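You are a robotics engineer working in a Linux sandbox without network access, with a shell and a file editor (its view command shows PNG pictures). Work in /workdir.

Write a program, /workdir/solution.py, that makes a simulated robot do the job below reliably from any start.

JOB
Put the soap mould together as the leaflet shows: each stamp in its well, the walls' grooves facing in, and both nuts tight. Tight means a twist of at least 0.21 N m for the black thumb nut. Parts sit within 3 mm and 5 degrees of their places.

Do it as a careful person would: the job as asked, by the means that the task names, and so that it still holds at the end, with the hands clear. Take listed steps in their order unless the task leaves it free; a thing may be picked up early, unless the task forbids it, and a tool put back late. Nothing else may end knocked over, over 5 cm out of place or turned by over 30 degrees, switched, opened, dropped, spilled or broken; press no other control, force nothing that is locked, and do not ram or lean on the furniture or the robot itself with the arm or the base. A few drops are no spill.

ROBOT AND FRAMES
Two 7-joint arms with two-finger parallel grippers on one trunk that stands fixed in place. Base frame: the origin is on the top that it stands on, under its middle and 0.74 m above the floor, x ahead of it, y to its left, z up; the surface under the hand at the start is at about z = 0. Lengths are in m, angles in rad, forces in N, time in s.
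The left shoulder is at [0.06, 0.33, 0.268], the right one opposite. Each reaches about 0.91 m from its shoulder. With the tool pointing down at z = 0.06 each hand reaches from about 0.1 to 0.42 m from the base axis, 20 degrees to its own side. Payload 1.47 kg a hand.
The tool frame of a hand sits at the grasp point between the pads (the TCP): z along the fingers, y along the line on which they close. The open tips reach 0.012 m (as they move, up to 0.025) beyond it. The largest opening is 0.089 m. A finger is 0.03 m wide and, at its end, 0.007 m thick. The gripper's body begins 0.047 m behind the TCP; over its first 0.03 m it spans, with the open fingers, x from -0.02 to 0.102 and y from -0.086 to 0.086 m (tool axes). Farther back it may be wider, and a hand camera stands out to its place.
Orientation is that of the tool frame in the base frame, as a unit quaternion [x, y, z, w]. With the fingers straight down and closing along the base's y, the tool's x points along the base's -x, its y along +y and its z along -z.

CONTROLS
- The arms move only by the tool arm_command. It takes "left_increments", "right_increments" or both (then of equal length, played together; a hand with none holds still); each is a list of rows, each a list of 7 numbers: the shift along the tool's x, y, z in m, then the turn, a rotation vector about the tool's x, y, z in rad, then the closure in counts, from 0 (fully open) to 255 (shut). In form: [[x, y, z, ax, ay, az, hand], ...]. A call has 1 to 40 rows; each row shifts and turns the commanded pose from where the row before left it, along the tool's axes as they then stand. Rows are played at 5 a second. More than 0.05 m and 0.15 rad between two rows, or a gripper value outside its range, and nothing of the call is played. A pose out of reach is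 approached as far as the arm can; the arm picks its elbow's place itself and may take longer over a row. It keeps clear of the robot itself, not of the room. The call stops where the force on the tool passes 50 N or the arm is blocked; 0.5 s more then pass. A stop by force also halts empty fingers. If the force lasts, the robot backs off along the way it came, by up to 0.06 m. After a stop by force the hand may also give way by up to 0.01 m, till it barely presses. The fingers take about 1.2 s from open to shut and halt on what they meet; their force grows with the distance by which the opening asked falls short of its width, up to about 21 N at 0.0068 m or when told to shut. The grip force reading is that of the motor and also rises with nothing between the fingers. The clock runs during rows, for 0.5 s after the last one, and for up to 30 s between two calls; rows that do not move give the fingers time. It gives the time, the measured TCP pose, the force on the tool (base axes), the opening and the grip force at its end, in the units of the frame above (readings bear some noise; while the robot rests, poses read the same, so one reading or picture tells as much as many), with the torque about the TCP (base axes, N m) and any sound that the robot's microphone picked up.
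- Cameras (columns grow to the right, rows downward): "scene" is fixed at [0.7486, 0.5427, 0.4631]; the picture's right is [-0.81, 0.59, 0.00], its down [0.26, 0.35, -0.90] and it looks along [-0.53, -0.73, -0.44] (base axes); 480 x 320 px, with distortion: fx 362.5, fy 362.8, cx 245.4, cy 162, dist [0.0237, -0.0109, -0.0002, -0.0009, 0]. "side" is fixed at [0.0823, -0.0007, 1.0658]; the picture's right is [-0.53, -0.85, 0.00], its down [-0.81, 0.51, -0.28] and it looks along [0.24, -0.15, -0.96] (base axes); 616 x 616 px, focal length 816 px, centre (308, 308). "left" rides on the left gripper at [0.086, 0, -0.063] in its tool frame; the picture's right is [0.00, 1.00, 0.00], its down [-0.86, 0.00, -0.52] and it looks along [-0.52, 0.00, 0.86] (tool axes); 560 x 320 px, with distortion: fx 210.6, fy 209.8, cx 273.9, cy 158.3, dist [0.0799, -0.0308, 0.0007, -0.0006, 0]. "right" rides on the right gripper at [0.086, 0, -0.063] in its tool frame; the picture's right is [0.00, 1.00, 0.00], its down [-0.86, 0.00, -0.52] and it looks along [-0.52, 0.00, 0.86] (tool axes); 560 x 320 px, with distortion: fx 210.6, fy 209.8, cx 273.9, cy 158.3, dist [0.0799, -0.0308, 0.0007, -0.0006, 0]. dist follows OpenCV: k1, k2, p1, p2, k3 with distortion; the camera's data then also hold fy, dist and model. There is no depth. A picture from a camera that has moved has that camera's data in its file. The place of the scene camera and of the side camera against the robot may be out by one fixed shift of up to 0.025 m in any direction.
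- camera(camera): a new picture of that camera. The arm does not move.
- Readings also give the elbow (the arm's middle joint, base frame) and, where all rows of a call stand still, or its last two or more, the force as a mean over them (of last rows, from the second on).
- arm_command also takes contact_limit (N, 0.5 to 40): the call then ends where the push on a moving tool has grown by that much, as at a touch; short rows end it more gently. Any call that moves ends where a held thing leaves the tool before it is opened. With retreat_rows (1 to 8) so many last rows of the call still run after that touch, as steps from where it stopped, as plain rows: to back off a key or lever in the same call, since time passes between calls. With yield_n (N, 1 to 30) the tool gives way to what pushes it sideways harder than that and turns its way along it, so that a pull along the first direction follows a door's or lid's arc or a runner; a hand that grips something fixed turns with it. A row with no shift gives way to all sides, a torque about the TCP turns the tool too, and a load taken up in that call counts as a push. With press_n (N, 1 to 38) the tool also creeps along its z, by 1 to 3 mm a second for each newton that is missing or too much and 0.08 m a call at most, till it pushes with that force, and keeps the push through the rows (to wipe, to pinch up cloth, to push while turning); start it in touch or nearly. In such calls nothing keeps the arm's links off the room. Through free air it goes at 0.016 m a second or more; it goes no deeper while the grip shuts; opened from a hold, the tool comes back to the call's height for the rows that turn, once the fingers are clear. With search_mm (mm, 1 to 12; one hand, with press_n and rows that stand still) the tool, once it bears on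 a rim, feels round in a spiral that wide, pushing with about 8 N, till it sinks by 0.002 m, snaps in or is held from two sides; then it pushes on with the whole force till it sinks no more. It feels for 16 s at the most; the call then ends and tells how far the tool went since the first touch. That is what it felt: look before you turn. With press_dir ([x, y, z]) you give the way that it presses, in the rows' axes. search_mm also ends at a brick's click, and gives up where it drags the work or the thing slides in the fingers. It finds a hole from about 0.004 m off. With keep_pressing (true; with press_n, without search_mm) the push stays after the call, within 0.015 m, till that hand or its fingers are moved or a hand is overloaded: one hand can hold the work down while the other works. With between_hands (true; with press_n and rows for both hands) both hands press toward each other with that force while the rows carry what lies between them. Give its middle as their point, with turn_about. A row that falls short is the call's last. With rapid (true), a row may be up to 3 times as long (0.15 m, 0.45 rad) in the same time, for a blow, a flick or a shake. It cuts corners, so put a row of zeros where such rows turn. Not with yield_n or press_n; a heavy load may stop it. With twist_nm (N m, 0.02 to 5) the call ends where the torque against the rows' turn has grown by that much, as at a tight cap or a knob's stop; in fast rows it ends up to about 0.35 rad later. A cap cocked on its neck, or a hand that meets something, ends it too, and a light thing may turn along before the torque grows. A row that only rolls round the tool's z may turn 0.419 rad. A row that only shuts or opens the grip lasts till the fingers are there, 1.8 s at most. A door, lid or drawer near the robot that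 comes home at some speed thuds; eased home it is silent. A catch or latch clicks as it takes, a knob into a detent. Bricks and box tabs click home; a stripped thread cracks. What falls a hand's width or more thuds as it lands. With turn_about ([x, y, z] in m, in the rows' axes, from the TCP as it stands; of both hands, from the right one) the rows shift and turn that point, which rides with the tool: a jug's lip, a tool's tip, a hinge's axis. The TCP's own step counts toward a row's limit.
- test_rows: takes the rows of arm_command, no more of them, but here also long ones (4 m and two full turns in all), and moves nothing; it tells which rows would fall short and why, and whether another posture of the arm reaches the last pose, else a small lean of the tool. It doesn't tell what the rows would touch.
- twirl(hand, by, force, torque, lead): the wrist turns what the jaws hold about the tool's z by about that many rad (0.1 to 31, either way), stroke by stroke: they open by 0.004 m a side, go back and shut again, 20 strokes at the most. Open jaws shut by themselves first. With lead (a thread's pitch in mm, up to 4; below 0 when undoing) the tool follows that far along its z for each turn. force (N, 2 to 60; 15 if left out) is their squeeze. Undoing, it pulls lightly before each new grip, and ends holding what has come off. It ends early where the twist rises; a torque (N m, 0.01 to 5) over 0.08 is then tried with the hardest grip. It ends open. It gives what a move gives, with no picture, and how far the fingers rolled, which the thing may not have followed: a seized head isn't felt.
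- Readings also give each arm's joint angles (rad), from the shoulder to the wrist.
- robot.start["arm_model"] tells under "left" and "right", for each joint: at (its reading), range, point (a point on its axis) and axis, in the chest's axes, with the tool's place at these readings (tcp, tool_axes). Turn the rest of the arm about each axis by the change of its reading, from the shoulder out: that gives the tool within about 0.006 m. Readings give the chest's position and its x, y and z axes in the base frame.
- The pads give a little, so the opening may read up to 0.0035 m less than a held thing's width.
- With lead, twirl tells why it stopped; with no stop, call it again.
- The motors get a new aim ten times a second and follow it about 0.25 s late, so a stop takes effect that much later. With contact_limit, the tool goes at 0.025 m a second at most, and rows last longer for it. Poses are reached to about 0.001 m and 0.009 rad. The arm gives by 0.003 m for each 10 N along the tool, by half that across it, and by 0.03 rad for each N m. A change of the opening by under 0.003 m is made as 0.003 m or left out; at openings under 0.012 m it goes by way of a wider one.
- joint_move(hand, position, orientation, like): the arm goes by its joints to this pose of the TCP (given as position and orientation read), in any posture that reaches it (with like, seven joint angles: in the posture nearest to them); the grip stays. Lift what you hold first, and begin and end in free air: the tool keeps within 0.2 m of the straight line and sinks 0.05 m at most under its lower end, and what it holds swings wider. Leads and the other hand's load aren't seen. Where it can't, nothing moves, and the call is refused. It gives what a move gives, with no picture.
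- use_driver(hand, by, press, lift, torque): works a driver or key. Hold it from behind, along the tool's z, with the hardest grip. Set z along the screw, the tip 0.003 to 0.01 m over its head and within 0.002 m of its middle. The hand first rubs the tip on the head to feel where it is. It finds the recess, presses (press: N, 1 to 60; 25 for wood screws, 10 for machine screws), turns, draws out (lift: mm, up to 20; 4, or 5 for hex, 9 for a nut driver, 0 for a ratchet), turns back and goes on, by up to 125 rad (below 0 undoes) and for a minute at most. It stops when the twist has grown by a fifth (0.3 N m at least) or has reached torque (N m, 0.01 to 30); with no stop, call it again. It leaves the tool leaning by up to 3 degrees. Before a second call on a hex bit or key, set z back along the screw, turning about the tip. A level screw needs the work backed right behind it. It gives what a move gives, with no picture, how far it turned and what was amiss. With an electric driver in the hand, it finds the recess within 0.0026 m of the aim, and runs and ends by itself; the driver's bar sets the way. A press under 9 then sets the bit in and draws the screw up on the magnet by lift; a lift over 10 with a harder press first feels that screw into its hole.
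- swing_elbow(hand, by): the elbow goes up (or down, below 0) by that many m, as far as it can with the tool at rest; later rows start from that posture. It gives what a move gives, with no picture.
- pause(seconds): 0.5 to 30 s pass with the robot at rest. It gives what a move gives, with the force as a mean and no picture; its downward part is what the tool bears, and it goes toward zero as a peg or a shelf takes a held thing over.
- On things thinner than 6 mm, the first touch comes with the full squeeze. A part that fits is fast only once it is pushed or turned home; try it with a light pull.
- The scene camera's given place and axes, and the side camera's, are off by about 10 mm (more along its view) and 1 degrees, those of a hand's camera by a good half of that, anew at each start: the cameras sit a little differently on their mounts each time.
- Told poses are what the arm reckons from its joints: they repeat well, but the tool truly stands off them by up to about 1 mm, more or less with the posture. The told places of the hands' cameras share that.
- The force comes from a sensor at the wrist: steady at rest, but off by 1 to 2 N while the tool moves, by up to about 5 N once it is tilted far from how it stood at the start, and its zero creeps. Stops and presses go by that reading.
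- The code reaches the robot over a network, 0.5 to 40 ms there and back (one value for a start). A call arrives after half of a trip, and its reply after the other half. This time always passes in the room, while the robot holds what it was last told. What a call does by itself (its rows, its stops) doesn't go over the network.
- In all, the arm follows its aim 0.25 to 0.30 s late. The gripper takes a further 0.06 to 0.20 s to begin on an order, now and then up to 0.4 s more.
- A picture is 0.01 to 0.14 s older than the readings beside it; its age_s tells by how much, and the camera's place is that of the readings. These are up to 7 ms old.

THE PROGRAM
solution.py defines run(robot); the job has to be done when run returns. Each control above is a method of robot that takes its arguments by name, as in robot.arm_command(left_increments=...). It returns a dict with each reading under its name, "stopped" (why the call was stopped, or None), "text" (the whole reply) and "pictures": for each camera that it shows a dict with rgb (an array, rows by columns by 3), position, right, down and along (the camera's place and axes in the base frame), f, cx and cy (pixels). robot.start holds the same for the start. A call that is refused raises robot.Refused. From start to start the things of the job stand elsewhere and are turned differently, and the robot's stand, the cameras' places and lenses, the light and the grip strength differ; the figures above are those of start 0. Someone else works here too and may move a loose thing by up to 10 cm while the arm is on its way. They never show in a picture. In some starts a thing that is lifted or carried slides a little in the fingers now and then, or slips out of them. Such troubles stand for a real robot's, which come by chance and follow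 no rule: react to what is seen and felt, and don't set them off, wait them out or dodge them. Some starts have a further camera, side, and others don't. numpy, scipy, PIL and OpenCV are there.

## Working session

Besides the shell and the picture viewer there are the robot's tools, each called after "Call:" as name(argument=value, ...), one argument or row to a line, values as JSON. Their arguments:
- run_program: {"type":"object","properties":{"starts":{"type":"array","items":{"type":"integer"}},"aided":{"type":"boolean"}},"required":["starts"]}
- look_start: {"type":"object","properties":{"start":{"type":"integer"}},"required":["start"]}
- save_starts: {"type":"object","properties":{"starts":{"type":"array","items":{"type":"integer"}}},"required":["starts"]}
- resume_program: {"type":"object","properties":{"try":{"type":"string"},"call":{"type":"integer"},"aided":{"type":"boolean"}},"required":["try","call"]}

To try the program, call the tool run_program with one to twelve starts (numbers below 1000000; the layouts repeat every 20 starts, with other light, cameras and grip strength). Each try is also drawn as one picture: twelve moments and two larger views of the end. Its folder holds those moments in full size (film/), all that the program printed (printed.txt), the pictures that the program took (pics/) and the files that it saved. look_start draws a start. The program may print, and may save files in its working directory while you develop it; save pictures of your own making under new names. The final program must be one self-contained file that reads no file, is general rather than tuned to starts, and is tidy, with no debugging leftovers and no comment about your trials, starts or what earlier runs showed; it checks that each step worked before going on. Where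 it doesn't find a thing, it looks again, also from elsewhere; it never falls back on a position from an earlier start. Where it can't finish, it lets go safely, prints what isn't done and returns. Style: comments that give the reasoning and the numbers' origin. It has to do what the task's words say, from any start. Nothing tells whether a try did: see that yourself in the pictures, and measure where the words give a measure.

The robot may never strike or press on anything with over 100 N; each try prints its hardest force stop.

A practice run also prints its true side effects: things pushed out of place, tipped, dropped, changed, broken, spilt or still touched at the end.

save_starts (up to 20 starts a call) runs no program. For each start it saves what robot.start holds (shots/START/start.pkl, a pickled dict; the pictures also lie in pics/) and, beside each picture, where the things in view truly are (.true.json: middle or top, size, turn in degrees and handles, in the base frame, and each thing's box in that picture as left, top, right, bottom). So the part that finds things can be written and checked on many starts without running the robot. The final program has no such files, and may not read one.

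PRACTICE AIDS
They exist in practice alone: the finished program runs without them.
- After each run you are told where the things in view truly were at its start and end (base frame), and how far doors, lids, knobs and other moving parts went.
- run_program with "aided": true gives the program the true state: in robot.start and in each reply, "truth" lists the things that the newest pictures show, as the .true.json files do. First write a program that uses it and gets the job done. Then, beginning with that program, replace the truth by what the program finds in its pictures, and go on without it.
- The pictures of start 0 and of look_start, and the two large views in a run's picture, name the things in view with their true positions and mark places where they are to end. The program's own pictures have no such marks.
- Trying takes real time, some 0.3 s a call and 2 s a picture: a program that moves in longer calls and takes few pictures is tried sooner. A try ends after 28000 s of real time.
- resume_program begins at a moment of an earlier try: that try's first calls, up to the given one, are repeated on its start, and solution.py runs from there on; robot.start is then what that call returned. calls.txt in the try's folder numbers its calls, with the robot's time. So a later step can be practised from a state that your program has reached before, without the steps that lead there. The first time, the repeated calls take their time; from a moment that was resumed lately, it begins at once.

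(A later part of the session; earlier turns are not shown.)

```bash
cd /workdir; cat src/60_job.py | sed -n 1,360p
```

```text
# --------------------------------------------------------------------------------------
# Keeping track of the table
# --------------------------------------------------------------------------------------

class Bench:
    """What stands where, and how the hands get about and look at it."""

    def __init__(self, robot):
        self.hands = [Hand(robot, "left"), Hand(robot, "right")]
        self.bases = {}         # the base's pose as each hand has it; the arms disagree by up to 2 mm
        self.loose = []         # things that are yet to be fitted
        self.seated = []        # things in the mould, in the base's frame
        self.lost = {}          # for a kind, the place where one of its parts went missing
        self.overview = []      # the latest pictures of the whole table
        self.boards, self.bin = [], []
        self.parked = set()
        # Until the leaflet is found, the hands keep off the far side of the table.
        self.leaflet = [Box.between([540, 800], [-500, 500], [0, 280])]
        self.columns = [Box(shift(*hand.shoulder[:2], 0.16) @ turn(EZ, yaw), [0.058, 0.058, 0.16])
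                        for hand in self.hands for yaw in (0, np.pi / 4)]

    def tall_things(self):
        """What is in the way even at a safe height. The work is laid out to both sides of the leaflet;
        farther out than 0.6 m from that, and than the hands' own starting room, there may be furniture."""
        middle = self.leaflet[0].pose[1, 3]
        bounds = [Box(shift(0.3, side * (max(0.555, side * middle + 0.6) + 0.5), 0.3), [0.6, 0.5, 0.6])
                  for side in (-1, 1)]
        return self.leaflet + self.columns + bounds

    def fitted(self, hand):
        return moved([box for thing in self.seated for box in thing.boxes()], self.bases[hand])

    def mould(self, hand, wells=False):
        """The base and what is in it. With 'wells' the slab ends at their floors, so that stamps fit in."""
        return moved(BASE.boxes[:-1] if wells else BASE.boxes, self.bases[hand]) + self.fitted(hand)

    def clutter(self, but=None):
        return [box for thing in self.loose if thing is not but for box in thing.boxes()]

    def solids(self, hand, but=None):
        return self.boards + self.bin + self.mould(hand) + self.clutter(but)

    def missing(self, kind):
        return len(kind.seats) - sum(thing.kind is kind for thing in self.loose + self.seated)

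    def lose(self, thing):
        self.loose.remove(thing)
        self.lost[thing.kind] = thing.place

    def nearer_hand(self, point):
        return min(self.hands, key=lambda hand: hand.radius(point))

    def park(self, hand, obstacles=()):
        if hand not in self.parked:
            hand.travel(pointing_down([0.27, 0.44 * hand.side, 0.36], 0), self.tall_things() + list(obstacles))
            self.parked.add(hand)

    def go(self, hand, pose, like=None):
        """Takes a hand to a pose, with the other one out of the way."""
        for other in self.hands:
            if other is not hand:
                self.park(other)
        self.parked.discard(hand)
        hand.travel(pose, self.tall_things(), like)

    def viewpoints(self, hand, point, yaw, lean, distance, aside):
        """Poses that show a point and that the hand can take, the nearest to the wished way first."""
        obstacles = self.tall_things()
        changes = itertools.product((0, -25, 25, -50, 50), (0, -10, 10, -20, 20, 30), (0, 50), (0, 40, 80), (0, 40))
        for swing, tip, farther, ahead, inwards in sorted(changes, key=lambda change: np.abs(change) @ [2, 2, 1, 1, 1]):
            pose = hand.over(shift(ahead * MM, -hand.side * inwards * MM)
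                             @ looking(point, yaw + swing * DEG, lean + tip * DEG, distance + farther * MM) @ shift(y=aside))
            right, down, along = apply(inv(pose @ CAMERA_IN_TOOL), point)
            if (abs(right) < 0.6 * along and -0.45 * along < down < 0.25 * along    # lower down are the fingers
                    and clearance(moved(hand.boxes(), pose), obstacles) > 0.015 and hand.posture(pose) is not None):
                yield pose

    def view(self, hand, point, yaw, lean, distance, aside=0.0):
        """A picture of a point, as a list of one or none."""
        if hand.closure and not hand.load:
            hand.rise()
            hand.open_to(WIDE)
        for pose in itertools.islice(self.viewpoints(hand, point, yaw, lean, distance, aside), 5):
            try:
                self.go(hand, pose)
            except Blocked:
                dev("no view", pose)  # dev
                continue
            hand.move(pose, settle=1)
            return [hand.look()]
        return []

    def inspect(self, hand, point, distance=0.22):
        """Two pictures of a place from different sides, which together tell its depth."""
        first = self.view(hand, point, hand.bearing(point) + hand.side * 28 * DEG, 10 * DEG, distance)
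        yaw = yaw_of(first[0].tool) if first else hand.bearing(point)
        return first + self.view(hand, point, yaw - hand.side * 56 * DEG, 10 * DEG, distance)

    def circle(self, hand, point):
        """Pictures of a place from all round."""
        return [view for yaw in (120, 40, -40, -120)
                for view in self.view(hand, point, hand.bearing(point) + hand.side * yaw * DEG, 8 * DEG, 0.24)]

    def survey(self, hands, vary=0):
        """Pictures of each hand's half of the table; 'vary' gives other viewpoints."""
        stations = ((0.42, 0.42, 0, 31), (0.24, 0.42, 0, 10), (0.30, 0.34, 90, 15), (0.44, 0.22, 0, 31),
                    (0.24, 0.20, 0, 10), (0.30, 0.18, -90, 15), (0.36, 0.0, 0, 25))
        return [view for hand in hands for x, y, yaw, lean in stations
                for view in self.view(hand, np.array([x - 0.03 * vary, hand.side * (y - 0.04 * vary), 0]),
                                      hand.side * (yaw - 35 * vary) * DEG, lean * DEG, 0.31 - 0.03 * vary)]

    def get_bearings(self):
        """Finds the base, calibrates both cameras on it, and finds the leaflet and the parts."""
        for hand in sorted(self.hands, key=lambda hand: -abs(hand.pose[1, 3])):
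            self.park(hand)
        for vary in range(3):
            self.overview = self.survey(self.hands, vary)
            base = find_base(self.overview)
            dev("rough base", base.pose, base.support)  # dev
            if base and base.support > PLAUSIBLE:
                self.bases = {}
                self.overview += [view for hand in self.hands[::-1] for view in self.calibrate(hand, base.pose)]
                if len(self.bases) == 2:
                    break
        else:
            raise Impasse("the base was not found")
        leaflet = find_leaflet(self.overview)
        if leaflet is not None:
            self.leaflet = moved(LEAFLET.boxes, leaflet)
        dev("leaflet", leaflet)  # dev
        self.read_overview()

    def read_overview(self, thorough=False):
        self.boards = find_fixture(self.overview, RACK, FELT) + find_fixture(self.overview, TRAY, FELT)
        self.bin = find_fixture(self.overview, BIN, BIN_TOP) or self.bin
        self.take_stock(Search(self.overview, thorough=thorough), KINDS, PLAUSIBLE if thorough else DOUBTFUL)

    def calibrate(self, hand, base):
        """Views from all round tell the camera's offset from the base's place; two of them are off
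        to the side, which shows how the camera is turned."""
        stations = ((-120, 0, 0), (-50, 20, 0.04), (10, 0, 0), (60, 20, -0.04), (100, 0, 0))
        views = [view for yaw, lean, aside in stations for view in
                 self.view(hand, np.r_[base[:2, 3], BASE_TOP], hand.side * yaw * DEG, lean * DEG, 0.23, aside)]
        hand.mount = np.eye(4)
        found = calibrate(hand, views, base) if len(views) > 2 else None
        dev("calibration", found and found.support)  # dev
        if found and found.support > SURE:
            # Both ends of the base are alike; its x shall point to the robot's right.
            self.bases[hand] = levelled(found.pose, BASE_TOP) @ turn(EZ, np.pi * (base[1, 0] > 0))
            dev("base", hand.name, self.bases[hand], found.support, "mount", hand.mount)  # dev
        return views

    def sight_base(self, views):
        """The base's pose in pictures. If it is not where it was, it is looked for and None is given."""
        hand, known = views[0].hand, self.bases[views[0].hand]
        screens = self.fitted(hand) + [box for view in views for box in moved(hand.held(), view.tool)]
        # The base's bevel gives a second edge close by, so short searches from several starts are safer than a long one.
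        fits = [fit(views, BASE, known @ shift(x * MM, y * MM), [2 * MM, 2 * MM, 0.1 * MM, 0.02 * DEG, 0.02 * DEG, 0.5 * DEG],
                    (2.5, 2, 1.5), screens) for x in (0, -2.5, 2.5) for y in (0, -2.5, 2.5)]
        found = max(fits, key=lambda found: found.support + 0.04 * (found is fits[0]))
        dev("  base", inv(known) @ found.pose, found.support, found.count, fits[0].support)  # dev
        if found.support > 0.5:
            if distance(known, found.pose, 0.15) > 1.5 * MM:
                self.shift_base(hand, found.pose)
            return levelled(found.pose, BASE_TOP)
        for vary in range(3):
            views = self.survey([hand], vary - 1) if vary else views + self.inspect(hand, known[:3, 3], 0.3)
            rough = find_base(views)
            found = rough and fit(views, BASE, levelled(rough.pose, BASE_TOP), LEVEL)
            dev("  base anew", found and found.pose, found and found.support)  # dev
            if found and found.support > PLAUSIBLE:
                self.shift_base(hand, found.pose @ turn(EZ, np.pi * (found.pose[:3, 0] @ known[:3, 0] < 0)))
                return None
        raise Mishap("the base is not to be seen")

    def shift_base(self, hand, pose):
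        change = levelled(pose, BASE_TOP) @ inv(self.bases[hand])
        self.bases = {other: change @ base for other, base in self.bases.items()}

    def take_stock(self, search, kinds, least=PLAUSIBLE):
        """Adds what is missing of these kinds to the loose things."""
        barren = self.bin + [box.grown(-0.01) for box in self.tall_things()]
        for kind in filter(self.missing, kinds) if search.views else ():
            others = self.mould(search.views[0].hand, wells=True) + barren + self.clutter()
            found = [thing for thing in search.find(kind, self.missing(kind), others) if thing.quality > least]
            dev("found", kind.name, self.missing(kind), *[x for thing in found for x in (thing.pose, thing.quality)])  # dev
            self.loose += found

    def refresh(self, views, point):
        """Checks the things around a point against new pictures, and looks for those that are gone."""
        gone = []
        for thing in self.loose[:]:
            if np.linalg.norm((thing.place - point)[:2]) < 0.09 + thing.kind.length / 2:
                seen = examine(views, thing.kind, thing.pose, [3 * MM] * 3 + [4 * DEG] * 3,
                               self.mould(views[0].hand, wells=True) + self.clutter(thing), (4, 3, 2, 1.5))
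                if seen.quality < SURE: dev("  refresh", thing.kind.name, seen.pose, seen.quality, seen.count)  # dev
                if seen.quality > PLAUSIBLE:
                    thing.pose, thing.quality = seen.pose, seen.quality
                elif seen.count > 15 or np.allclose(thing.place, point):
                    self.lose(thing)
                    gone.append(thing.kind)
        if gone:
            self.take_stock(Search(views, around(point, gone)), [kind for kind in KINDS if kind in gone])

    def recover(self, kind):
        """Looks from all round at where a part went missing, and then at the mould; gives the last pictures."""
        place, middle, views = self.lost.pop(kind), self.bases[self.hands[0]][:3, 3], []
        for point in (np.r_[place[:2].clip(*TABLE.T), 0.02], middle):
            if self.missing(kind):
                views = self.circle(self.nearer_hand(point), point)
                self.take_stock(Search(views, around(point, [kind]), thorough=True), [kind], least_quality(kind))
        return views

    def measure(self, thing, views, afresh=False):
        """Fits a thing closely. A pose in which it lies square on something is the likelier one."""
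        kind, hand, reaches = thing.kind, views[0].hand, (4, 3, 2, 1.5, 1.5)
        others = self.mould(hand, wells=True) + self.clutter(thing)
        free = examine(views, kind, thing.pose, [3 * MM] * 3 + [5 * DEG] * 3, others, reaches)
        if afresh and (kind.round or free.quality < 0.7):
            again = [Search(views).tumbled(kind, free.place, others)] if kind.round else Search(views).slanted(kind, [free.pose], others)
            free = max(free, *again, key=lambda seen: seen.quality)
        if kind.round:
            free.pose = disc_pose(free)
        under = moved(free.boxes(), shift(z=-0.01))
        floors = {0} | {round(box.top, 4) for box in self.solids(hand, thing) if clearance([box], under) < 0}

        def resting(pose, tilt):
            ways = np.r_[np.c_[pose[:2, :3] * 3 * MM, np.zeros((2, 3))], [np.r_[0, 0, 0, pose[2, :3] * 3 * DEG]]]
            lifts = [floor - Thing(kind, pose).underside for floor in floors]
            return [examine(views, kind, raised(pose, lift), [0.1 * MM] * 3 + [tilt] * 3, others, reaches, ways)
                    for lift in lifts if abs(lift) < 9 * MM]

        square = resting(squared(free.pose), 0.01 * DEG)
        # A disc is too small for its height to be judged well, but it has to rest on something.
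        askew = kind.round and resting(free.pose, 3 * DEG) or [free]
        best = max(square + askew, key=lambda seen: seen.quality + 0.04 * (seen in square))
        dev("  measure", kind.name, free.pose, free.quality, "->", best.pose, best.quality)  # dev
        if kind.round:
            best.pose = disc_pose(best, None if kind is NUT else thing.pose[:3, 2])
        thing.pose, thing.quality = best.pose, best.quality

    def tell_face(self, thing, views):
        """Turns a stamp's pose so that its z is on the side of the motif, as far as that can be seen."""
        if thing.kind in STAMPS:
            plain = relief(views, thing) < PLAIN and relief(self.circle(views[0].hand, thing.place), thing) < PLAIN
            thing.pose = disc_pose(thing, -EZ if plain else EZ)

    def locate(self, kind):
        """A loose thing of a kind, freshly seen, with the pictures of it."""
        mould = self.mould(self.hands[0])
        for vary in range(4):
            if vary:
                self.overview = self.survey(self.hands, vary - 1)
                self.read_overview(thorough=vary == 3)
            for _ in range(3):
                earlier = {lost: self.recover(lost) for lost in list(self.lost)}.get(kind, [])
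                things = [thing for thing in self.loose if thing.kind is kind]
                if not things:
                    break
                # What lies on the mould is in the way of the rest.
                thing = min(things, key=lambda thing: (clearance(thing.boxes(), mould) > 2 * MM, thing.failures, thing.place[0]))
                hand, point = self.nearer_hand(thing.place), thing.place.copy()
                views = self.inspect(hand, point) + nearest_views([view for view in earlier if view.hand is hand], point)
                if not views:
                    self.lose(thing)
                    continue
                self.refresh(views, point)
                for thing in self.loose[:]:
                    if thing.kind is kind and np.linalg.norm(thing.place - point) < 0.02:
                        self.measure(thing, views, afresh=True)
                        if thing.quality > (least_quality(kind) if vary < 3 else PLAUSIBLE):
                            self.tell_face(thing, views)
                            return thing, views
                        self.lose(thing)
        raise Impasse(f"a {kind.name} is nowhere to be seen")


# --------------------------------------------------------------------------------------
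# The job
# --------------------------------------------------------------------------------------

ATTEMPTS = 8                # for each part, counting those that only turn it or put it within reach
TWIST, PITCH = 0.3, 1.25    # N m, well over the 0.21 asked for; mm, as an M8 thread has
CIRCLES = np.array([0.9, 1.4, 1.9, 2.4, 1.4]) * MM
STROKE = 1.6                # rad; strokes this short keep the camera and the elbow to one side


class Job(Bench):
    def __init__(self, robot):
        super().__init__(robot)
        self.robot = robot
        self.barred = []        # tool poses that turned out to be blocked
        self.origin = None      # the site that the latest part was taken from

    def free_seats(self, kind):
        return [seat for seat in kind.seats if not any(thing.pose is seat for thing in self.seated)]

    def source(self, thing, hand, rough=False):
        """A thing's site. A rough grip takes it as if it lay square, with fingers opened wide enough for its slant."""
        pose, gaps = thing.pose, [9, 6, 3.5, 2]
        # What a thing lies on is no obstacle, as the fingers stay above its underside anyway.
        obstacles = self.tall_things() + [box for box in self.solids(hand, thing) if box.top > thing.underside + 2 * MM]
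        if rough:
            square = Thing(thing.kind, squared(pose))
            # Standing, it is pinched at its top; lying, the fingers have to get down beside its low edge.
            if thing.kind.below_middle(square.pose) > 0.6 * thing.kind.size.min():
                pose = shift(*(thing.pose - square.pose)[:3, :3] @ square.pose[2, :3] * 0.3 * thing.kind.size[1:].max()) @ square.pose
            else:
                pose = raised(square.pose, thing.underside - square.underside)
            gaps = [16, 12] + gaps
        return Site(thing.kind, [pose], obstacles, thing.underside + 0.7 * MM, np.array(gaps) * MM, self.barred,
                    steepest=(42 if thing.kind.round else 50) * DEG, askew=thing.boxes() * rough)

    def target(self, kind, hand, but=None):
        # A nut is let go on the tip of its stud; a stamp may drop the last millimetre into its well.
        poses = [raised(self.bases[hand] @ seat, kind.entry * (kind is NUT)) for seat in self.free_seats(kind)]
        poses = [pose for pose in poses if clearance(moved(kind.shape.boxes, pose), self.clutter(but)) > 0]
        if not poses:
            raise Mishap(f"something lies where the {kind.name} belongs")
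        obstacles = self.tall_things() + self.mould(hand, wells=True) + self.clutter(but)
        return Site(kind, poses, obstacles, BASE_TOP - 0.3 * MM, [4 * MM], self.barred, steepest=38 * DEG)

    def spare_sites(self, kind, hand, avoid):
        """Free places among the work to put a part down, the roomiest first."""
        middle = self.leaflet[0].pose[1, 3]
        plan = Plan([], np.eye(4), [(0.13, 0.54), (middle - 0.44, middle + 0.44)], 2 * MM)
        free = np.zeros(plan.grid.shape[:2], np.uint8)
        free[1:-1, 1:-1] = 1
        obstacles = self.tall_things() + self.solids(hand, avoid)
        for box in obstacles:
            # A part may lie on a board's felt, but not across its edge.
            outline = cv2.convexHull(plan.cells(box.corners())[:, ::-1].copy())
            cv2.drawContours(free, [outline], 0, 0, cv2.FILLED if box.top > FELT + MM else 1)
        room = cv2.distanceTransform(free, cv2.DIST_L2, 3) * plan.pitch
        off_reach = abs(np.linalg.norm((plan.grid - hand.shoulder)[..., :2], axis=-1) - 0.41)
        # A disc that is let go at up to 45 degrees falls flat; from 60 on it stays on its edge.
        tilts = {0: 0, 25: 3, 45: 10, 90: 25, 180: 0} if kind.round else dict.fromkeys((0, 90, 180, 270), 0)
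        attitudes = [(turn(EZ, yaw * DEG) @ turn(EX, tilt * DEG), cost) for tilt, cost in tilts.items() for yaw in range(0, 360, 45)]
        for _, spot in plan.peaks((room - 0.05 * off_reach) * (off_reach < 0.14), 0 * room, 0.015, 40, 0.02):
            poses, costs = [], []
            for attitude, cost in attitudes:
                pose = shift(*spot[:2, 3], FELT + kind.below_middle(attitude)) @ attitude
                cells = plan.cells(apply(pose, 1.25 * kind.core)).clip(0, np.array(room.shape) - 1)
                if room[tuple(cells.T)].min() > 0.008:
                    poses.append(pose), costs.append(cost)
            if poses and not (avoid and np.linalg.norm((spot[:3, 3] - avoid.place)[:2]) < 0.04):
                yield Site(kind, poses, obstacles, FELT + MM, [8 * MM], self.barred, costs)

    def hover(self, hold, tool):
        """Takes a hand above 'tool', which is about the hold's pose. A hold that it can't get to is barred."""
        try:
            self.go(hold.hand, hold.hand.over(tool), hold.joints)
        except Blocked:
            self.barred.append((hold.hand, hold.tool))
            raise

    def pick(self, thing, hold, views, rough=False):
        """Takes a thing with a planned hold, looking again twice on the way down."""
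```

```bash
cd /workdir; cat src/60_job.py | sed -n 360,720p
```

```text
        """Takes a thing with a planned hold, looking again twice on the way down."""
        hand, kind, grip, tool = hold.hand, thing.kind, hold.grip, hold.tool
        own = inv(thing.pose) @ tool
        views = [view for view in views if view.hand is hand]
        hand.rise()
        hand.open_to(hold.opening)
        self.hover(hold, tool)
        if not hand.reaches(tool):
            self.barred.append((hand, tool))
            raise Mishap(f"the {kind.name} is out of reach this way")
        way = way_out(tool)
        clear = max(box.top for box in thing.boxes()) - lowest(moved(finger_boxes(grip.width), tool))
        for height in (0.055, 0.012):
            if not hand.move(shift(*(clear + height) * way) @ tool, settle=2):
                self.barred.append((hand, tool))
                raise Mishap(f"the way to the {kind.name} is blocked")
            views.append(hand.look())
            before = thing.pose
            last = examine(views[-1:], kind, before, [1.5 * MM] * 3 + [1 * DEG] * 3,
                           self.mould(hand, wells=True) + self.clutter(thing), (8, 5, 3, 2))
            dev("  last look", last.place - before[:3, 3], last.quality, last.count)  # dev
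            if last.quality < DOUBTFUL or np.linalg.norm(last.place - before[:3, 3]) > 5 * MM:
                raise Mishap(f"the {kind.name} is no longer where it was")
            self.measure(thing, views)
            # A disc's pose says nothing about its turn, and a plate may prove to be the other way round.
            tool = shift(*thing.place - before[:3, 3]) @ tool if kind.round else thing.pose @ own
            if distance(hold.tool, tool) > 6 * MM or thing.pose[:3, 2] @ before[:3, 2] < 0.8:
                raise Mishap(f"the {kind.name} lies otherwise than it seemed")
        hand.move(shift(*(clear + 4 * MM) * way) @ tool, pace=0.01)
        if not hand.move(tool, pace=0.004, settle=2, contact_limit=4):
            short = (hand.pose - tool)[:3, 3] @ way
            dev("  stopped short", short, hand.reply["stopped"])  # dev
            if short > 0.4 * clear:
                self.barred.append((hand, hold.tool))
                hand.move(shift(*0.03 * way) @ hand.aim)
                raise Mishap(f"the fingers did not get down beside the {kind.name}")
            hand.move(shift(*(short + MM) * way) @ tool, settle=1)
        elif clear < 5 * MM:
            # For a thin thing every millimetre counts, so the tips feel for what it lies on. They reach farther as they shut.
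            hand.move(shift(*-4 * MM * way) @ tool, pace=MM, contact_limit=2)
            dev("  felt", hand.pose[:3, 3] - tool[:3, 3], hand.force)  # dev
            hand.move(raised(hand.pose, tip_reach(grip.width) - tip_reach(hold.opening)), settle=1)
        self.close_on(hand, kind, grip, tool, rough)
        self.loose.remove(thing)
        if not hand.move(raised(hand.aim, 0.03), pace=0.01, contact_limit=8):
            self.loose.append(thing)
            self.let_go(hand, hold.opening)
            raise Mishap(f"the {kind.name} is caught")
        hand.rise()

    def close_on(self, hand, kind, grip, tool, rough=False):
        """Shuts the fingers on a part for which 'tool' is the grip's pose, and notes how it is held."""
        opening = hand.opening
        hand.open_to(0)
        dev("  shut", hand.opening, hand.force, hand.torque)  # dev
        less, more = (np.inf, np.inf) if rough else (3.5 * MM, 2 * MM)
        if not max(grip.width - less, grip.width / 2) < hand.opening < grip.width + more:
            self.barred.append((hand, tool))
            hand.open_to(opening)
            hand.move(hand.aim @ shift(z=-0.03), pace=0.01)
            raise Mishap(f"the fingers did not get the {kind.name}")
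        # The pads centre and square the part; along them it is where the tool truly stood.
        off = six_of(inv(tool) @ hand.pose) * [1, 0, 1, 0, 1, 0]
        hand.load = Load(kind, grip, inv(grip.tool @ step(off)))

    def seat(self, hand):
        """Puts the load into a free seat and lets go of it there; gives that seat."""
        load, kind = hand.load, hand.load.kind
        for attempt in range(4):
            hold = self.target(kind, hand).hold(hand, load.grip)
            if not hold:
                break
            local = inv(self.bases[hand]) @ hold.tool @ inv(load.grip.tool)
            views = self.inspect(hand, self.bases[hand][:3, 3], 0.26) if attempt else []
            self.hover(hold, self.bases[hand] @ local @ inv(load.pose))
            hand.move(hand.aim, settle=1)
            views.append(hand.look())
            load.follow(views[-1])
            base = self.sight_base(views)
            if base is not None and self.insert(hand, base @ local):
                self.let_go(hand, hold.opening)
                return min(kind.seats, key=lambda seat: np.linalg.norm((seat - local)[:3, 3]))
            hand.move(raised(hand.aim, 0.02), pace=0.005)
        raise Mishap(f"the {kind.name} did not go into its seat")

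    def insert(self, hand, pose):
        """Feels the load down to a pose; tells whether it may be let go there.

        The guides leave 0.6 mm a side, less than the arm's steps, so where the part catches it is
        rubbed round in small circles. From about 3 N at its end, a plate swings in the fingers.
        """
        load, kind = hand.load, hand.load.kind
        entry = 0 if kind is NUT else kind.entry
        hand.move(raised(pose, entry + 0.01) @ inv(load.pose), pace=0.02, settle=2)
        free = hand.force
        if load.follow(hand.look()):
            hand.move(raised(pose, entry + 0.01) @ inv(load.pose), settle=2)
        tool, level, blocked, rounds = pose @ inv(load.pose), np.inf, False, 0
        for _ in range(12):
            if not blocked:
                hand.move(raised(tool, -6 * MM), MM, contact_limit=1.5 if level == np.inf else 2)
                dev("  feed", hand.pose[:3, 3] - tool[:3, 3], hand.force - free, hand.torque, bool(hand.reply["stopped"]))  # dev
                height = (hand.pose - tool)[2, 3]
                # There is nothing for a nut to catch on; if it stops early, it has sunk in the fingers.
                if height < (8 if kind is NUT else 2.5) * MM:
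                    return True
                rounds, level = rounds * (height > level - 3 * MM), height
            # Deep in its guides a part has little room, and it may be home already.
            if rounds >= (2 if level < 0.01 and not kind.round else len(CIRCLES)):
                break
            if (rounds % 2 or level < entry - 5 * MM) and not kind.round and load.follow(hand.look()):
                break
            # Eight rows make a circle. The later rounds also turn the part to and fro by about the arm's step.
            middle, radius = raised(tool, level - 1.8 * MM), CIRCLES[rounds]
            hand.play([shift(radius * np.cos(k * np.pi / 4), radius * np.sin(k * np.pi / 4), max(0, 0.8 - k / 10) * MM)
                       @ turned_about(middle, pose[:3, 3], bool(rounds) * 0.4 * DEG * np.sin(k * np.pi / 8))
                       for k in range(1, 17)] + [middle] * 3)
            rounds += 1
            dev("  rubbed", radius, hand.pose[:3, 3] - tool[:3, 3], hand.force - free, hand.torque)  # dev
            # A side force that is more than friction comes from the guides and points to their middle.
            aside = (hand.force - free) * [1, 1, 0]
            if np.linalg.norm(aside) > 2:
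                pose, tool, middle = (shift(*unit(aside) * min(np.linalg.norm(aside) / 4, 1.5) * MM) @ some
                                      for some in (pose, tool, middle))
                hand.move(middle, settle=2)
                dev("  aside", hand.pose[:3, 3] - tool[:3, 3], hand.force - free, hand.torque)  # dev
            blocked = (hand.force - free)[2] > 1.5
        # Whether a part that got this far is caught, or has sunk in the fingers and is home, shows once it is let go.
        return level < 0.01

    def let_go(self, hand, opening):
        hand.open_to(opening)
        hand.move(shift(*0.03 * way_out(hand.aim)) @ hand.aim, pace=0.01)

    def put_down(self, hold):
        """Sets the load down by touch, on the table or on felt."""
        hand, load = hold.hand, hold.hand.load
        tool = hold.tool @ inv(hold.grip.tool) @ inv(load.pose)
        self.hover(hold, tool)
        hand.move(raised(tool, 0.012), pace=0.005, settle=2, contact_limit=2.5)
        hand.move(raised(tool, -FELT - 8 * MM), pace=1.5 * MM, contact_limit=2.5)
        self.loose.append(Thing(load.kind, hand.pose @ load.pose))
        self.let_go(hand, hold.opening)

    def unload(self, hand):
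        """Frees a hand of a part that it could not fit."""
        for site in itertools.chain(self.spare_sites(hand.load.kind, hand, None), [self.origin]):
            hold = site.hold(hand, hand.load.grip)
            if hold:
                return self.put_down(hold)
        raise Impasse(f"there is no place to put the {hand.load.kind.name} down")

    def hand_over(self, take, leave, tool, pose):
        """Passes the load to the other hand, whose 'tool' pose on the part is given."""
        giver, taker, kind = take.hand, leave.hand, take.hand.load.kind
        self.go(giver, pose @ inv(giver.load.pose))
        taker.open_to(leave.grip.width + 0.02)
        self.parked.discard(taker)
        part = giver.pose @ giver.load.pose
        taker.travel(part @ tool @ shift(z=-0.07), self.tall_things() + moved(giver.boxes(), giver.pose))
        views = []
        for back in (0.07, 0.035):
            taker.move(part @ tool @ shift(z=-back), settle=2)
            views.append(taker.look())
            seen = fit(views, kind.shape, part, [3 * MM] * 3 + [2 * DEG] * 3, (10, 7, 5, 3, 2, 1.5),
                       moved(gripper_boxes(giver.opening), giver.pose))
            dev("  offered", inv(giver.pose @ giver.load.pose) @ seen.pose, seen.support, seen.count)  # dev
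            if seen.support > DOUBTFUL:
                part = seen.pose
        if not taker.move(part @ tool, pace=0.004, settle=2, contact_limit=4):
            dev("  taker stopped", taker.reply["text"])  # dev
            taker.move(taker.aim @ shift(z=-0.07))
            raise Mishap(f"the hands could not pass the {kind.name}")
        self.close_on(taker, kind, leave.grip, part @ tool)
        giver.open_to(take.opening)
        giver.move(giver.aim @ shift(z=-0.07), pace=0.015)
        self.park(giver, moved(taker.boxes(), taker.pose))

    def stroke_starts(self, seat, left, opening):
        """The holds from which a hand can twirl a nut that is 'left' above its seat."""
        for hand, yaw in itertools.product(self.hands, np.arange(0, 360, 15) * DEG):
            # The tips go 11 mm down the nut's side, and so stay 6 mm above the bar.
            place = (self.bases[hand] @ seat)[:3, 3] + (left + NUT.height / 2 - 11 * MM + tip_reach(NUT.width)) * EZ
            tools = [pointing_down(place, yaw - part * STROKE) for part in (0, 0.5, 1)]
            room = min(clearance(moved(gripper_boxes(opening), tool), self.tall_things()) for tool in tools)
            postures = [hand.posture(tool) for tool in tools if room > 0.005 and not is_barred(self.barred, hand, tools[0])]
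            if postures and all(joints is not None for joints in postures) and postures[0][6] < postures[2][6]:
                swivel = max(abs(joints[2]) for joints in postures)
                cost = abs(postures[1][6]) + 0.05 / room + 6 * swivel + (hand in self.parked)
                yield Hold(hand, None, tools[0], opening, cost, postures[0])

    def tighten(self, seat, left):
        """Runs a nut down the thread that is left; gives the hand that did it and whether the twist was reached."""
        opening = NUT.width + 0.014
        hold = min(self.stroke_starts(seat, left, opening), key=lambda hold: hold.cost, default=None)
        if not hold:
            raise Impasse("no hand can turn a nut on its stud")
        hand, start = hold.hand, hold.tool
        hand.rise()
        hand.open_to(opening)
        self.hover(hold, start)
        if not hand.move(start, pace=0.005, settle=1, contact_limit=4):
            return hand, False
        # 8 mm of thread take 40 rad; half as much again allows for a late bite.
        rolled, tight = 0.0, False
        for _ in range(int(60 / STROKE)):
            hand.move(raised(start, -min(left, rolled * PITCH * MM / (2 * np.pi))))
            reply = hand.twirl(by=STROKE, lead=PITCH, torque=TWIST)
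            rolled += reply.get("fingers rolled", 0)
            if reply["stopped"]:
                tight = "torque asked for" in reply["stopped"]
                break
        dev("  twirl", rolled, hand.pose[:3, 3] - start[:3, 3], hand.force, hand.joints, reply["stopped"])  # dev
        self.let_go(hand, opening)
        return hand, tight

    def sits(self, thing, hand, seat, above=0.0):
        """Whether a thing was seen in a seat, or up to so far above it, within the 3 mm and 5 degrees allowed."""
        offs = [inv(self.bases[hand] @ seat) @ thing.pose @ alike for alike in thing.kind.alike]
        return thing.quality > DOUBTFUL and any(
            np.linalg.norm(off[:3, 3] - np.clip(off[2, 3], 0, above) * EZ) < 2.8 * MM
            and min(off[2, 2], 1 if thing.kind.round else off[0, 0]) > np.cos(4.5 * DEG) for off in offs)

    def check(self, hand, kind, seat):
        """Looks from three sides at a part that was let go in a seat; gives it as it is seen."""
        pose = self.bases[hand] @ seat
        hand.move(raised(hand.aim, 0.04), settle=2)
        views = [hand.look()] + self.inspect(hand, pose[:3, 3], 0.19)
        seen = examine(views, kind, pose, [3 * MM] * 3 + [4 * DEG] * 3, self.mould(hand, wells=True), (4, 3, 2, 1.5))
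        dev("  check", kind.name, inv(pose) @ seen.pose, seen.quality, seen.count)  # dev
        if seen.quality > DOUBTFUL:
            self.tell_face(seen, views)
        return seen

    def fetch(self, thing, views):
        """Takes a thing; gives the hand that holds it fit for its seat, or None if it was only moved."""
        kind, near = thing.kind, views[0].hand
        hands = sorted(self.hands, key=lambda hand: hand is not near)
        grips, source, target = grips_of(kind), self.source(thing, near), self.target(kind, near, thing)
        self.origin = source
        way = direct_way(hands[:1], grips, source, target) or direct_way(hands[1:], grips, source, target)
        if way:
            take, leave = way
            dev("direct", kind.name, take.hand.name, take.grip.tool, take.opening, take.cost, take.joints, leave.cost)  # dev
            self.pick(thing, take, views)
            return take.hand
        # A disc on its edge is laid flat first, which also shows which way up it is.
        way = thing.pose[2, 2] < (-0.7 if kind.round else 0.7) and handover_way(hands, grips, source, target)
        if way:
            take, leave, tool, pose = way
            dev("handover", kind.name, take.hand.name, take.grip.tool, tool, pose)  # dev
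            self.pick(thing, take, views)
            self.hand_over(take, leave, tool, pose)
            return leave.hand
        # Else it is moved to where there is room, or failing that, so are its nearest neighbours.
        gaps = {other: clearance(other.boxes(), thing.boxes()) for other in self.loose if other is not thing}
        for other in [thing] + sorted((other for other in gaps if gaps[other] < 0.03), key=gaps.get):
            if self.set_aside(other, hands, views):
                return None
        raise Mishap(f"there is no way to take the {kind.name} where it lies")

    def set_aside(self, thing, hands, views):
        """Takes a thing to a free place, if there is a way to."""
        for rough, hand in itertools.product((False, True), hands):
            self.origin = self.source(thing, views[0].hand, rough)
            for site in itertools.islice(self.spare_sites(thing.kind, hand, thing), 4):
                way = direct_way([hand], grips_of(thing.kind), self.origin, site)
                if way:
                    dev("spare", thing.kind.name, rough, way[0].grip.tool, way[0].tool, way[0].opening, way[1].tool)  # dev
                    self.pick(thing, way[0], views, rough)
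                    self.put_down(way[1])
                    return True
        return False

    def fit_part(self, kind):
        """One attempt at bringing a part of a kind into the mould."""
        for hand in self.hands:
            if hand.load:
                self.unload(hand)
        # Failing again and again, a thing may lie otherwise than it seemed.
        for thing in [thing for thing in self.loose if thing.kind is kind and thing.failures > 1]:
            self.lose(thing)
        thing, views = self.locate(kind)
        thing.failures += 1
        hand, left = views[0].hand, NUT.entry * (kind is NUT)
        # An earlier attempt may have left it in place after all, or part of the way down its thread.
        seat = next((seat for seat in self.free_seats(kind) if self.sits(thing, hand, seat, left)), None)
        if seat is None:
            hand = self.fetch(thing, views)
            if not hand:
                return
            seat = self.seat(hand)
            # It counts as loose until it has been seen to sit right.
            thing.pose = raised(self.bases[hand] @ seat, left)
            self.loose.append(thing)
        else:
            left = np.clip(thing.place[2] - BASE_TOP - seat[2, 3], 0, left)
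        hand, tight = self.tighten(seat, left) if kind is NUT else (hand, True)
        seen = self.check(hand, kind, seat)
        thing.pose = seen.pose
        if not (tight and self.sits(seen, hand, seat)):
            raise Mishap(f"the {kind.name} does not sit right" if tight else "the nut is not tight")
        self.loose.remove(thing)
        self.seated.append(Thing(kind, seat))

    def assemble(self):
        self.get_bearings()
        for kind in KINDS:
            for _ in range(ATTEMPTS * len(kind.seats)):
                try:
                    if self.free_seats(kind):
                        self.fit_part(kind)
                except (Mishap, self.robot.Refused) as mishap:
                    print(f"Trying again: {mishap}.")
                    dev("MISHAP", mishap, getattr(mishap, "pose", ""))  # dev
                    if isinstance(mishap, Slip):
                        self.lost[mishap.kind] = mishap.pose[:3, 3]
            if self.free_seats(kind):
                raise Impasse(f"a {kind.name} could not be fitted")

    def withdraw(self):
        for hand in sorted(self.hands, key=lambda hand: not hand.load):
            try:
                if hand.load:
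                    self.unload(hand)
                self.park(hand)
            except (Mishap, Impasse, self.robot.Refused) as trouble:
                print(f"The {hand.name} hand stays where it is: {trouble}.")


def run(robot):
    robot = recorder(robot)  # dev
    job = Job(robot)
    try:
        job.assemble()
    except (Mishap, Impasse, robot.Refused) as trouble:
        missing = [f"{len(job.free_seats(kind))} x {kind.name}" for kind in KINDS if job.free_seats(kind)]
        print(f"Giving up: {trouble}. Not fitted: {', '.join(missing)}.")
    else:
        print("The mould is together and both nuts are tight.")
    job.withdraw()
```

```bash
cd /workdir; cat dev.py; cat solution.py | head -5; cmp solution.py main.py
```

```text
import pickle, time, os, glob, numpy as np
LIMIT=2000; SECONDS=9000
class End(BaseException): pass
class Recorder:
    """Wraps the robot; logs every call. With a replay list, the first calls are answered from an earlier log."""
    def __init__(s,robot,replay=None,write=True):
        s.r=robot; s.replay=replay or []; s.Refused=robot.Refused; s.n=0; s.t0=time.time()
        s.start=s.replay[0][2] if s.replay else robot.start
        s.f=open('log.pkl' if write else os.devnull,'wb'); pickle.dump(('start',{},s.start),s.f)
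    def __getattr__(s,name):
        def call(**kw):
            s.n+=1
            if s.n>LIMIT or time.time()-s.t0>SECONDS: dev('GUARD'); raise SystemExit('guard')
            if s.n<len(s.replay):
                nm,k,r=s.replay[s.n]
                if nm!=name or set(k)!=set(kw): dev('REPLAY MISMATCH',nm,list(k),name,list(kw)); raise End()
                pickle.dump((nm,k,r),s.f)
                if 'refused' in r: raise s.Refused(r['refused'])
                return r
            try: r=getattr(s.r,name)(**kw)
            except s.Refused as e:
                pickle.dump((name,kw,{'refused':str(e)}),s.f); s.f.flush(); raise
            pickle.dump((name,kw,r),s.f); s.f.flush()
            if r.get('sound'): dev('SOUND',r['sound'])
            return r
        return call
class Dropper:
    """Test harness: lets a carried part fall now and then, the way a slip would."""
    def __init__(s,rec,most):
        s.rec=rec; s.start=rec.start; s.Refused=rec.Refused; s.left=most; s.last=rec.start; s.shut={}; s.fresh={}
        s.rng=np.random.default_rng(int(abs(np.sum(rec.start['pictures']['left']['rgb'][::7,::7].astype(int)))))
    def __getattr__(s,name):
        def call(**kw):
            if name=='joint_move' and s.fresh.pop(kw['hand'],None) and s.left:
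                h=kw['hand']; w=s.last[h+'_opening']
                p=0.16 if w>0.033 else 0.35 if w>0.02 else 0.4 if w>0.012 else 0.25 if w>0.006 else 0.33
                if w>0.002 and s.rng.random()<p:
                    s.left-=1; u=min(1,s.rng.uniform(-0.2,1.3)); dev('INJECT',w,u)
                    if u==1: s.rec.joint_move(**kw)
                    elif u>0:
                        a,b=np.array(s.last[h+'_position']),np.array(kw['position']); near=u<0.5
                        try: s.rec.joint_move(hand=h,position=[*((1-u)*a+u*b)[:2],max(a[2],b[2])],like=s.last[h+'_joint angles'] if near else kw['like'],orientation=s.last[h+'_orientation'] if near else kw['orientation'])
                        except s.Refused: pass
                    c=int(np.interp(w+0.012,[0.0,0.0101,0.0187,0.0367,0.0538],[255,225,200,150,100]))
                    s.rec.arm_command(**{h+'_increments':[[0]*6+[c]]})
                    r=dict(s.rec.arm_command(**{h+'_increments':[[0]*6+[255]]})); r['stopped']='the held thing left the tool'; s.last=r
                    return r
            r=getattr(s.rec,name)(**kw)
            if name=='arm_command':
                (key,rows),=[(k,v) for k,v in kw.items() if k.endswith('increments')]; h=key.split('_')[0]; shut=rows[-1][6]==255
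                if shut!=s.shut.get(h): s.fresh[h]=shut
                s.shut[h]=shut
            if 'left_opening' in r: s.last=r
            return r
        return call
class NoRobot:
    class Refused(Exception): pass
    def __getattr__(s,name): raise End()
def read(path,most=10**9):
    if not os.path.isdir(path): path=glob.glob(f'/workdir/runs/{path}*')[0]
    out=[]
    with open(path+'/log.pkl','rb') as f:
        while len(out)<=most:
            try: out.append(pickle.load(f))
            except Exception: break
    return out
_rec=None; _f=None; quiet=False
def recorder(robot):
    global _rec,_f
    if isinstance(robot,Recorder): _rec=robot; return robot
    replay=None
    if robot.start['t']>1:
        run,n=open('/workdir/replay.txt').read().split(); replay=read(run,int(n))
    _rec=Recorder(robot,replay); _f=open('dev.txt','w')
    return Dropper(_rec,int(open('/workdir/inject.txt').read())) if os.path.exists('/workdir/inject.txt') else _rec
def offline(run,most=10**9): return recorder(Recorder(NoRobot(),read(run,most),write=False))
def fmt(a):
    if isinstance(a,np.ndarray) and a.shape==(4,4):
        R=a[:3,:3]; yaw=np.degrees(np.arctan2(R[1,0],R[0,0])); pitch=-np.degrees(np.arcsin(np.clip(R[2,0],-1,1))); roll=np.degrees(np.arctan2(R[2,1],R[2,2]))
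        return '<%.1f %.1f %.1f|r%.1f p%.1f y%.1f>'%(*a[:3,3]*1000,roll,pitch,yaw)
    if isinstance(a,np.ndarray):
        if len(a)==3 and 0<abs(a).max()<0.045: return '['+' '.join('%.1f'%(x*1000) for x in a)+']m'
        return '['+' '.join('%.2f'%x for x in a)+']'
    if isinstance(a,(float,np.floating)): return '%.4f'%a if abs(a)<0.1 else '%.2f'%a
    return str(a)
def dev(*a):
    line=' '.join(fmt(x) for x in a)
    if _f: _f.write(f'{_rec.n} {line}\n'); _f.flush()
    elif not quiet: print(_rec.n if _rec else '',line)
"""Puts the soap mould together in the leaflet's order."""
import itertools
from functools import cache

import cv2
```

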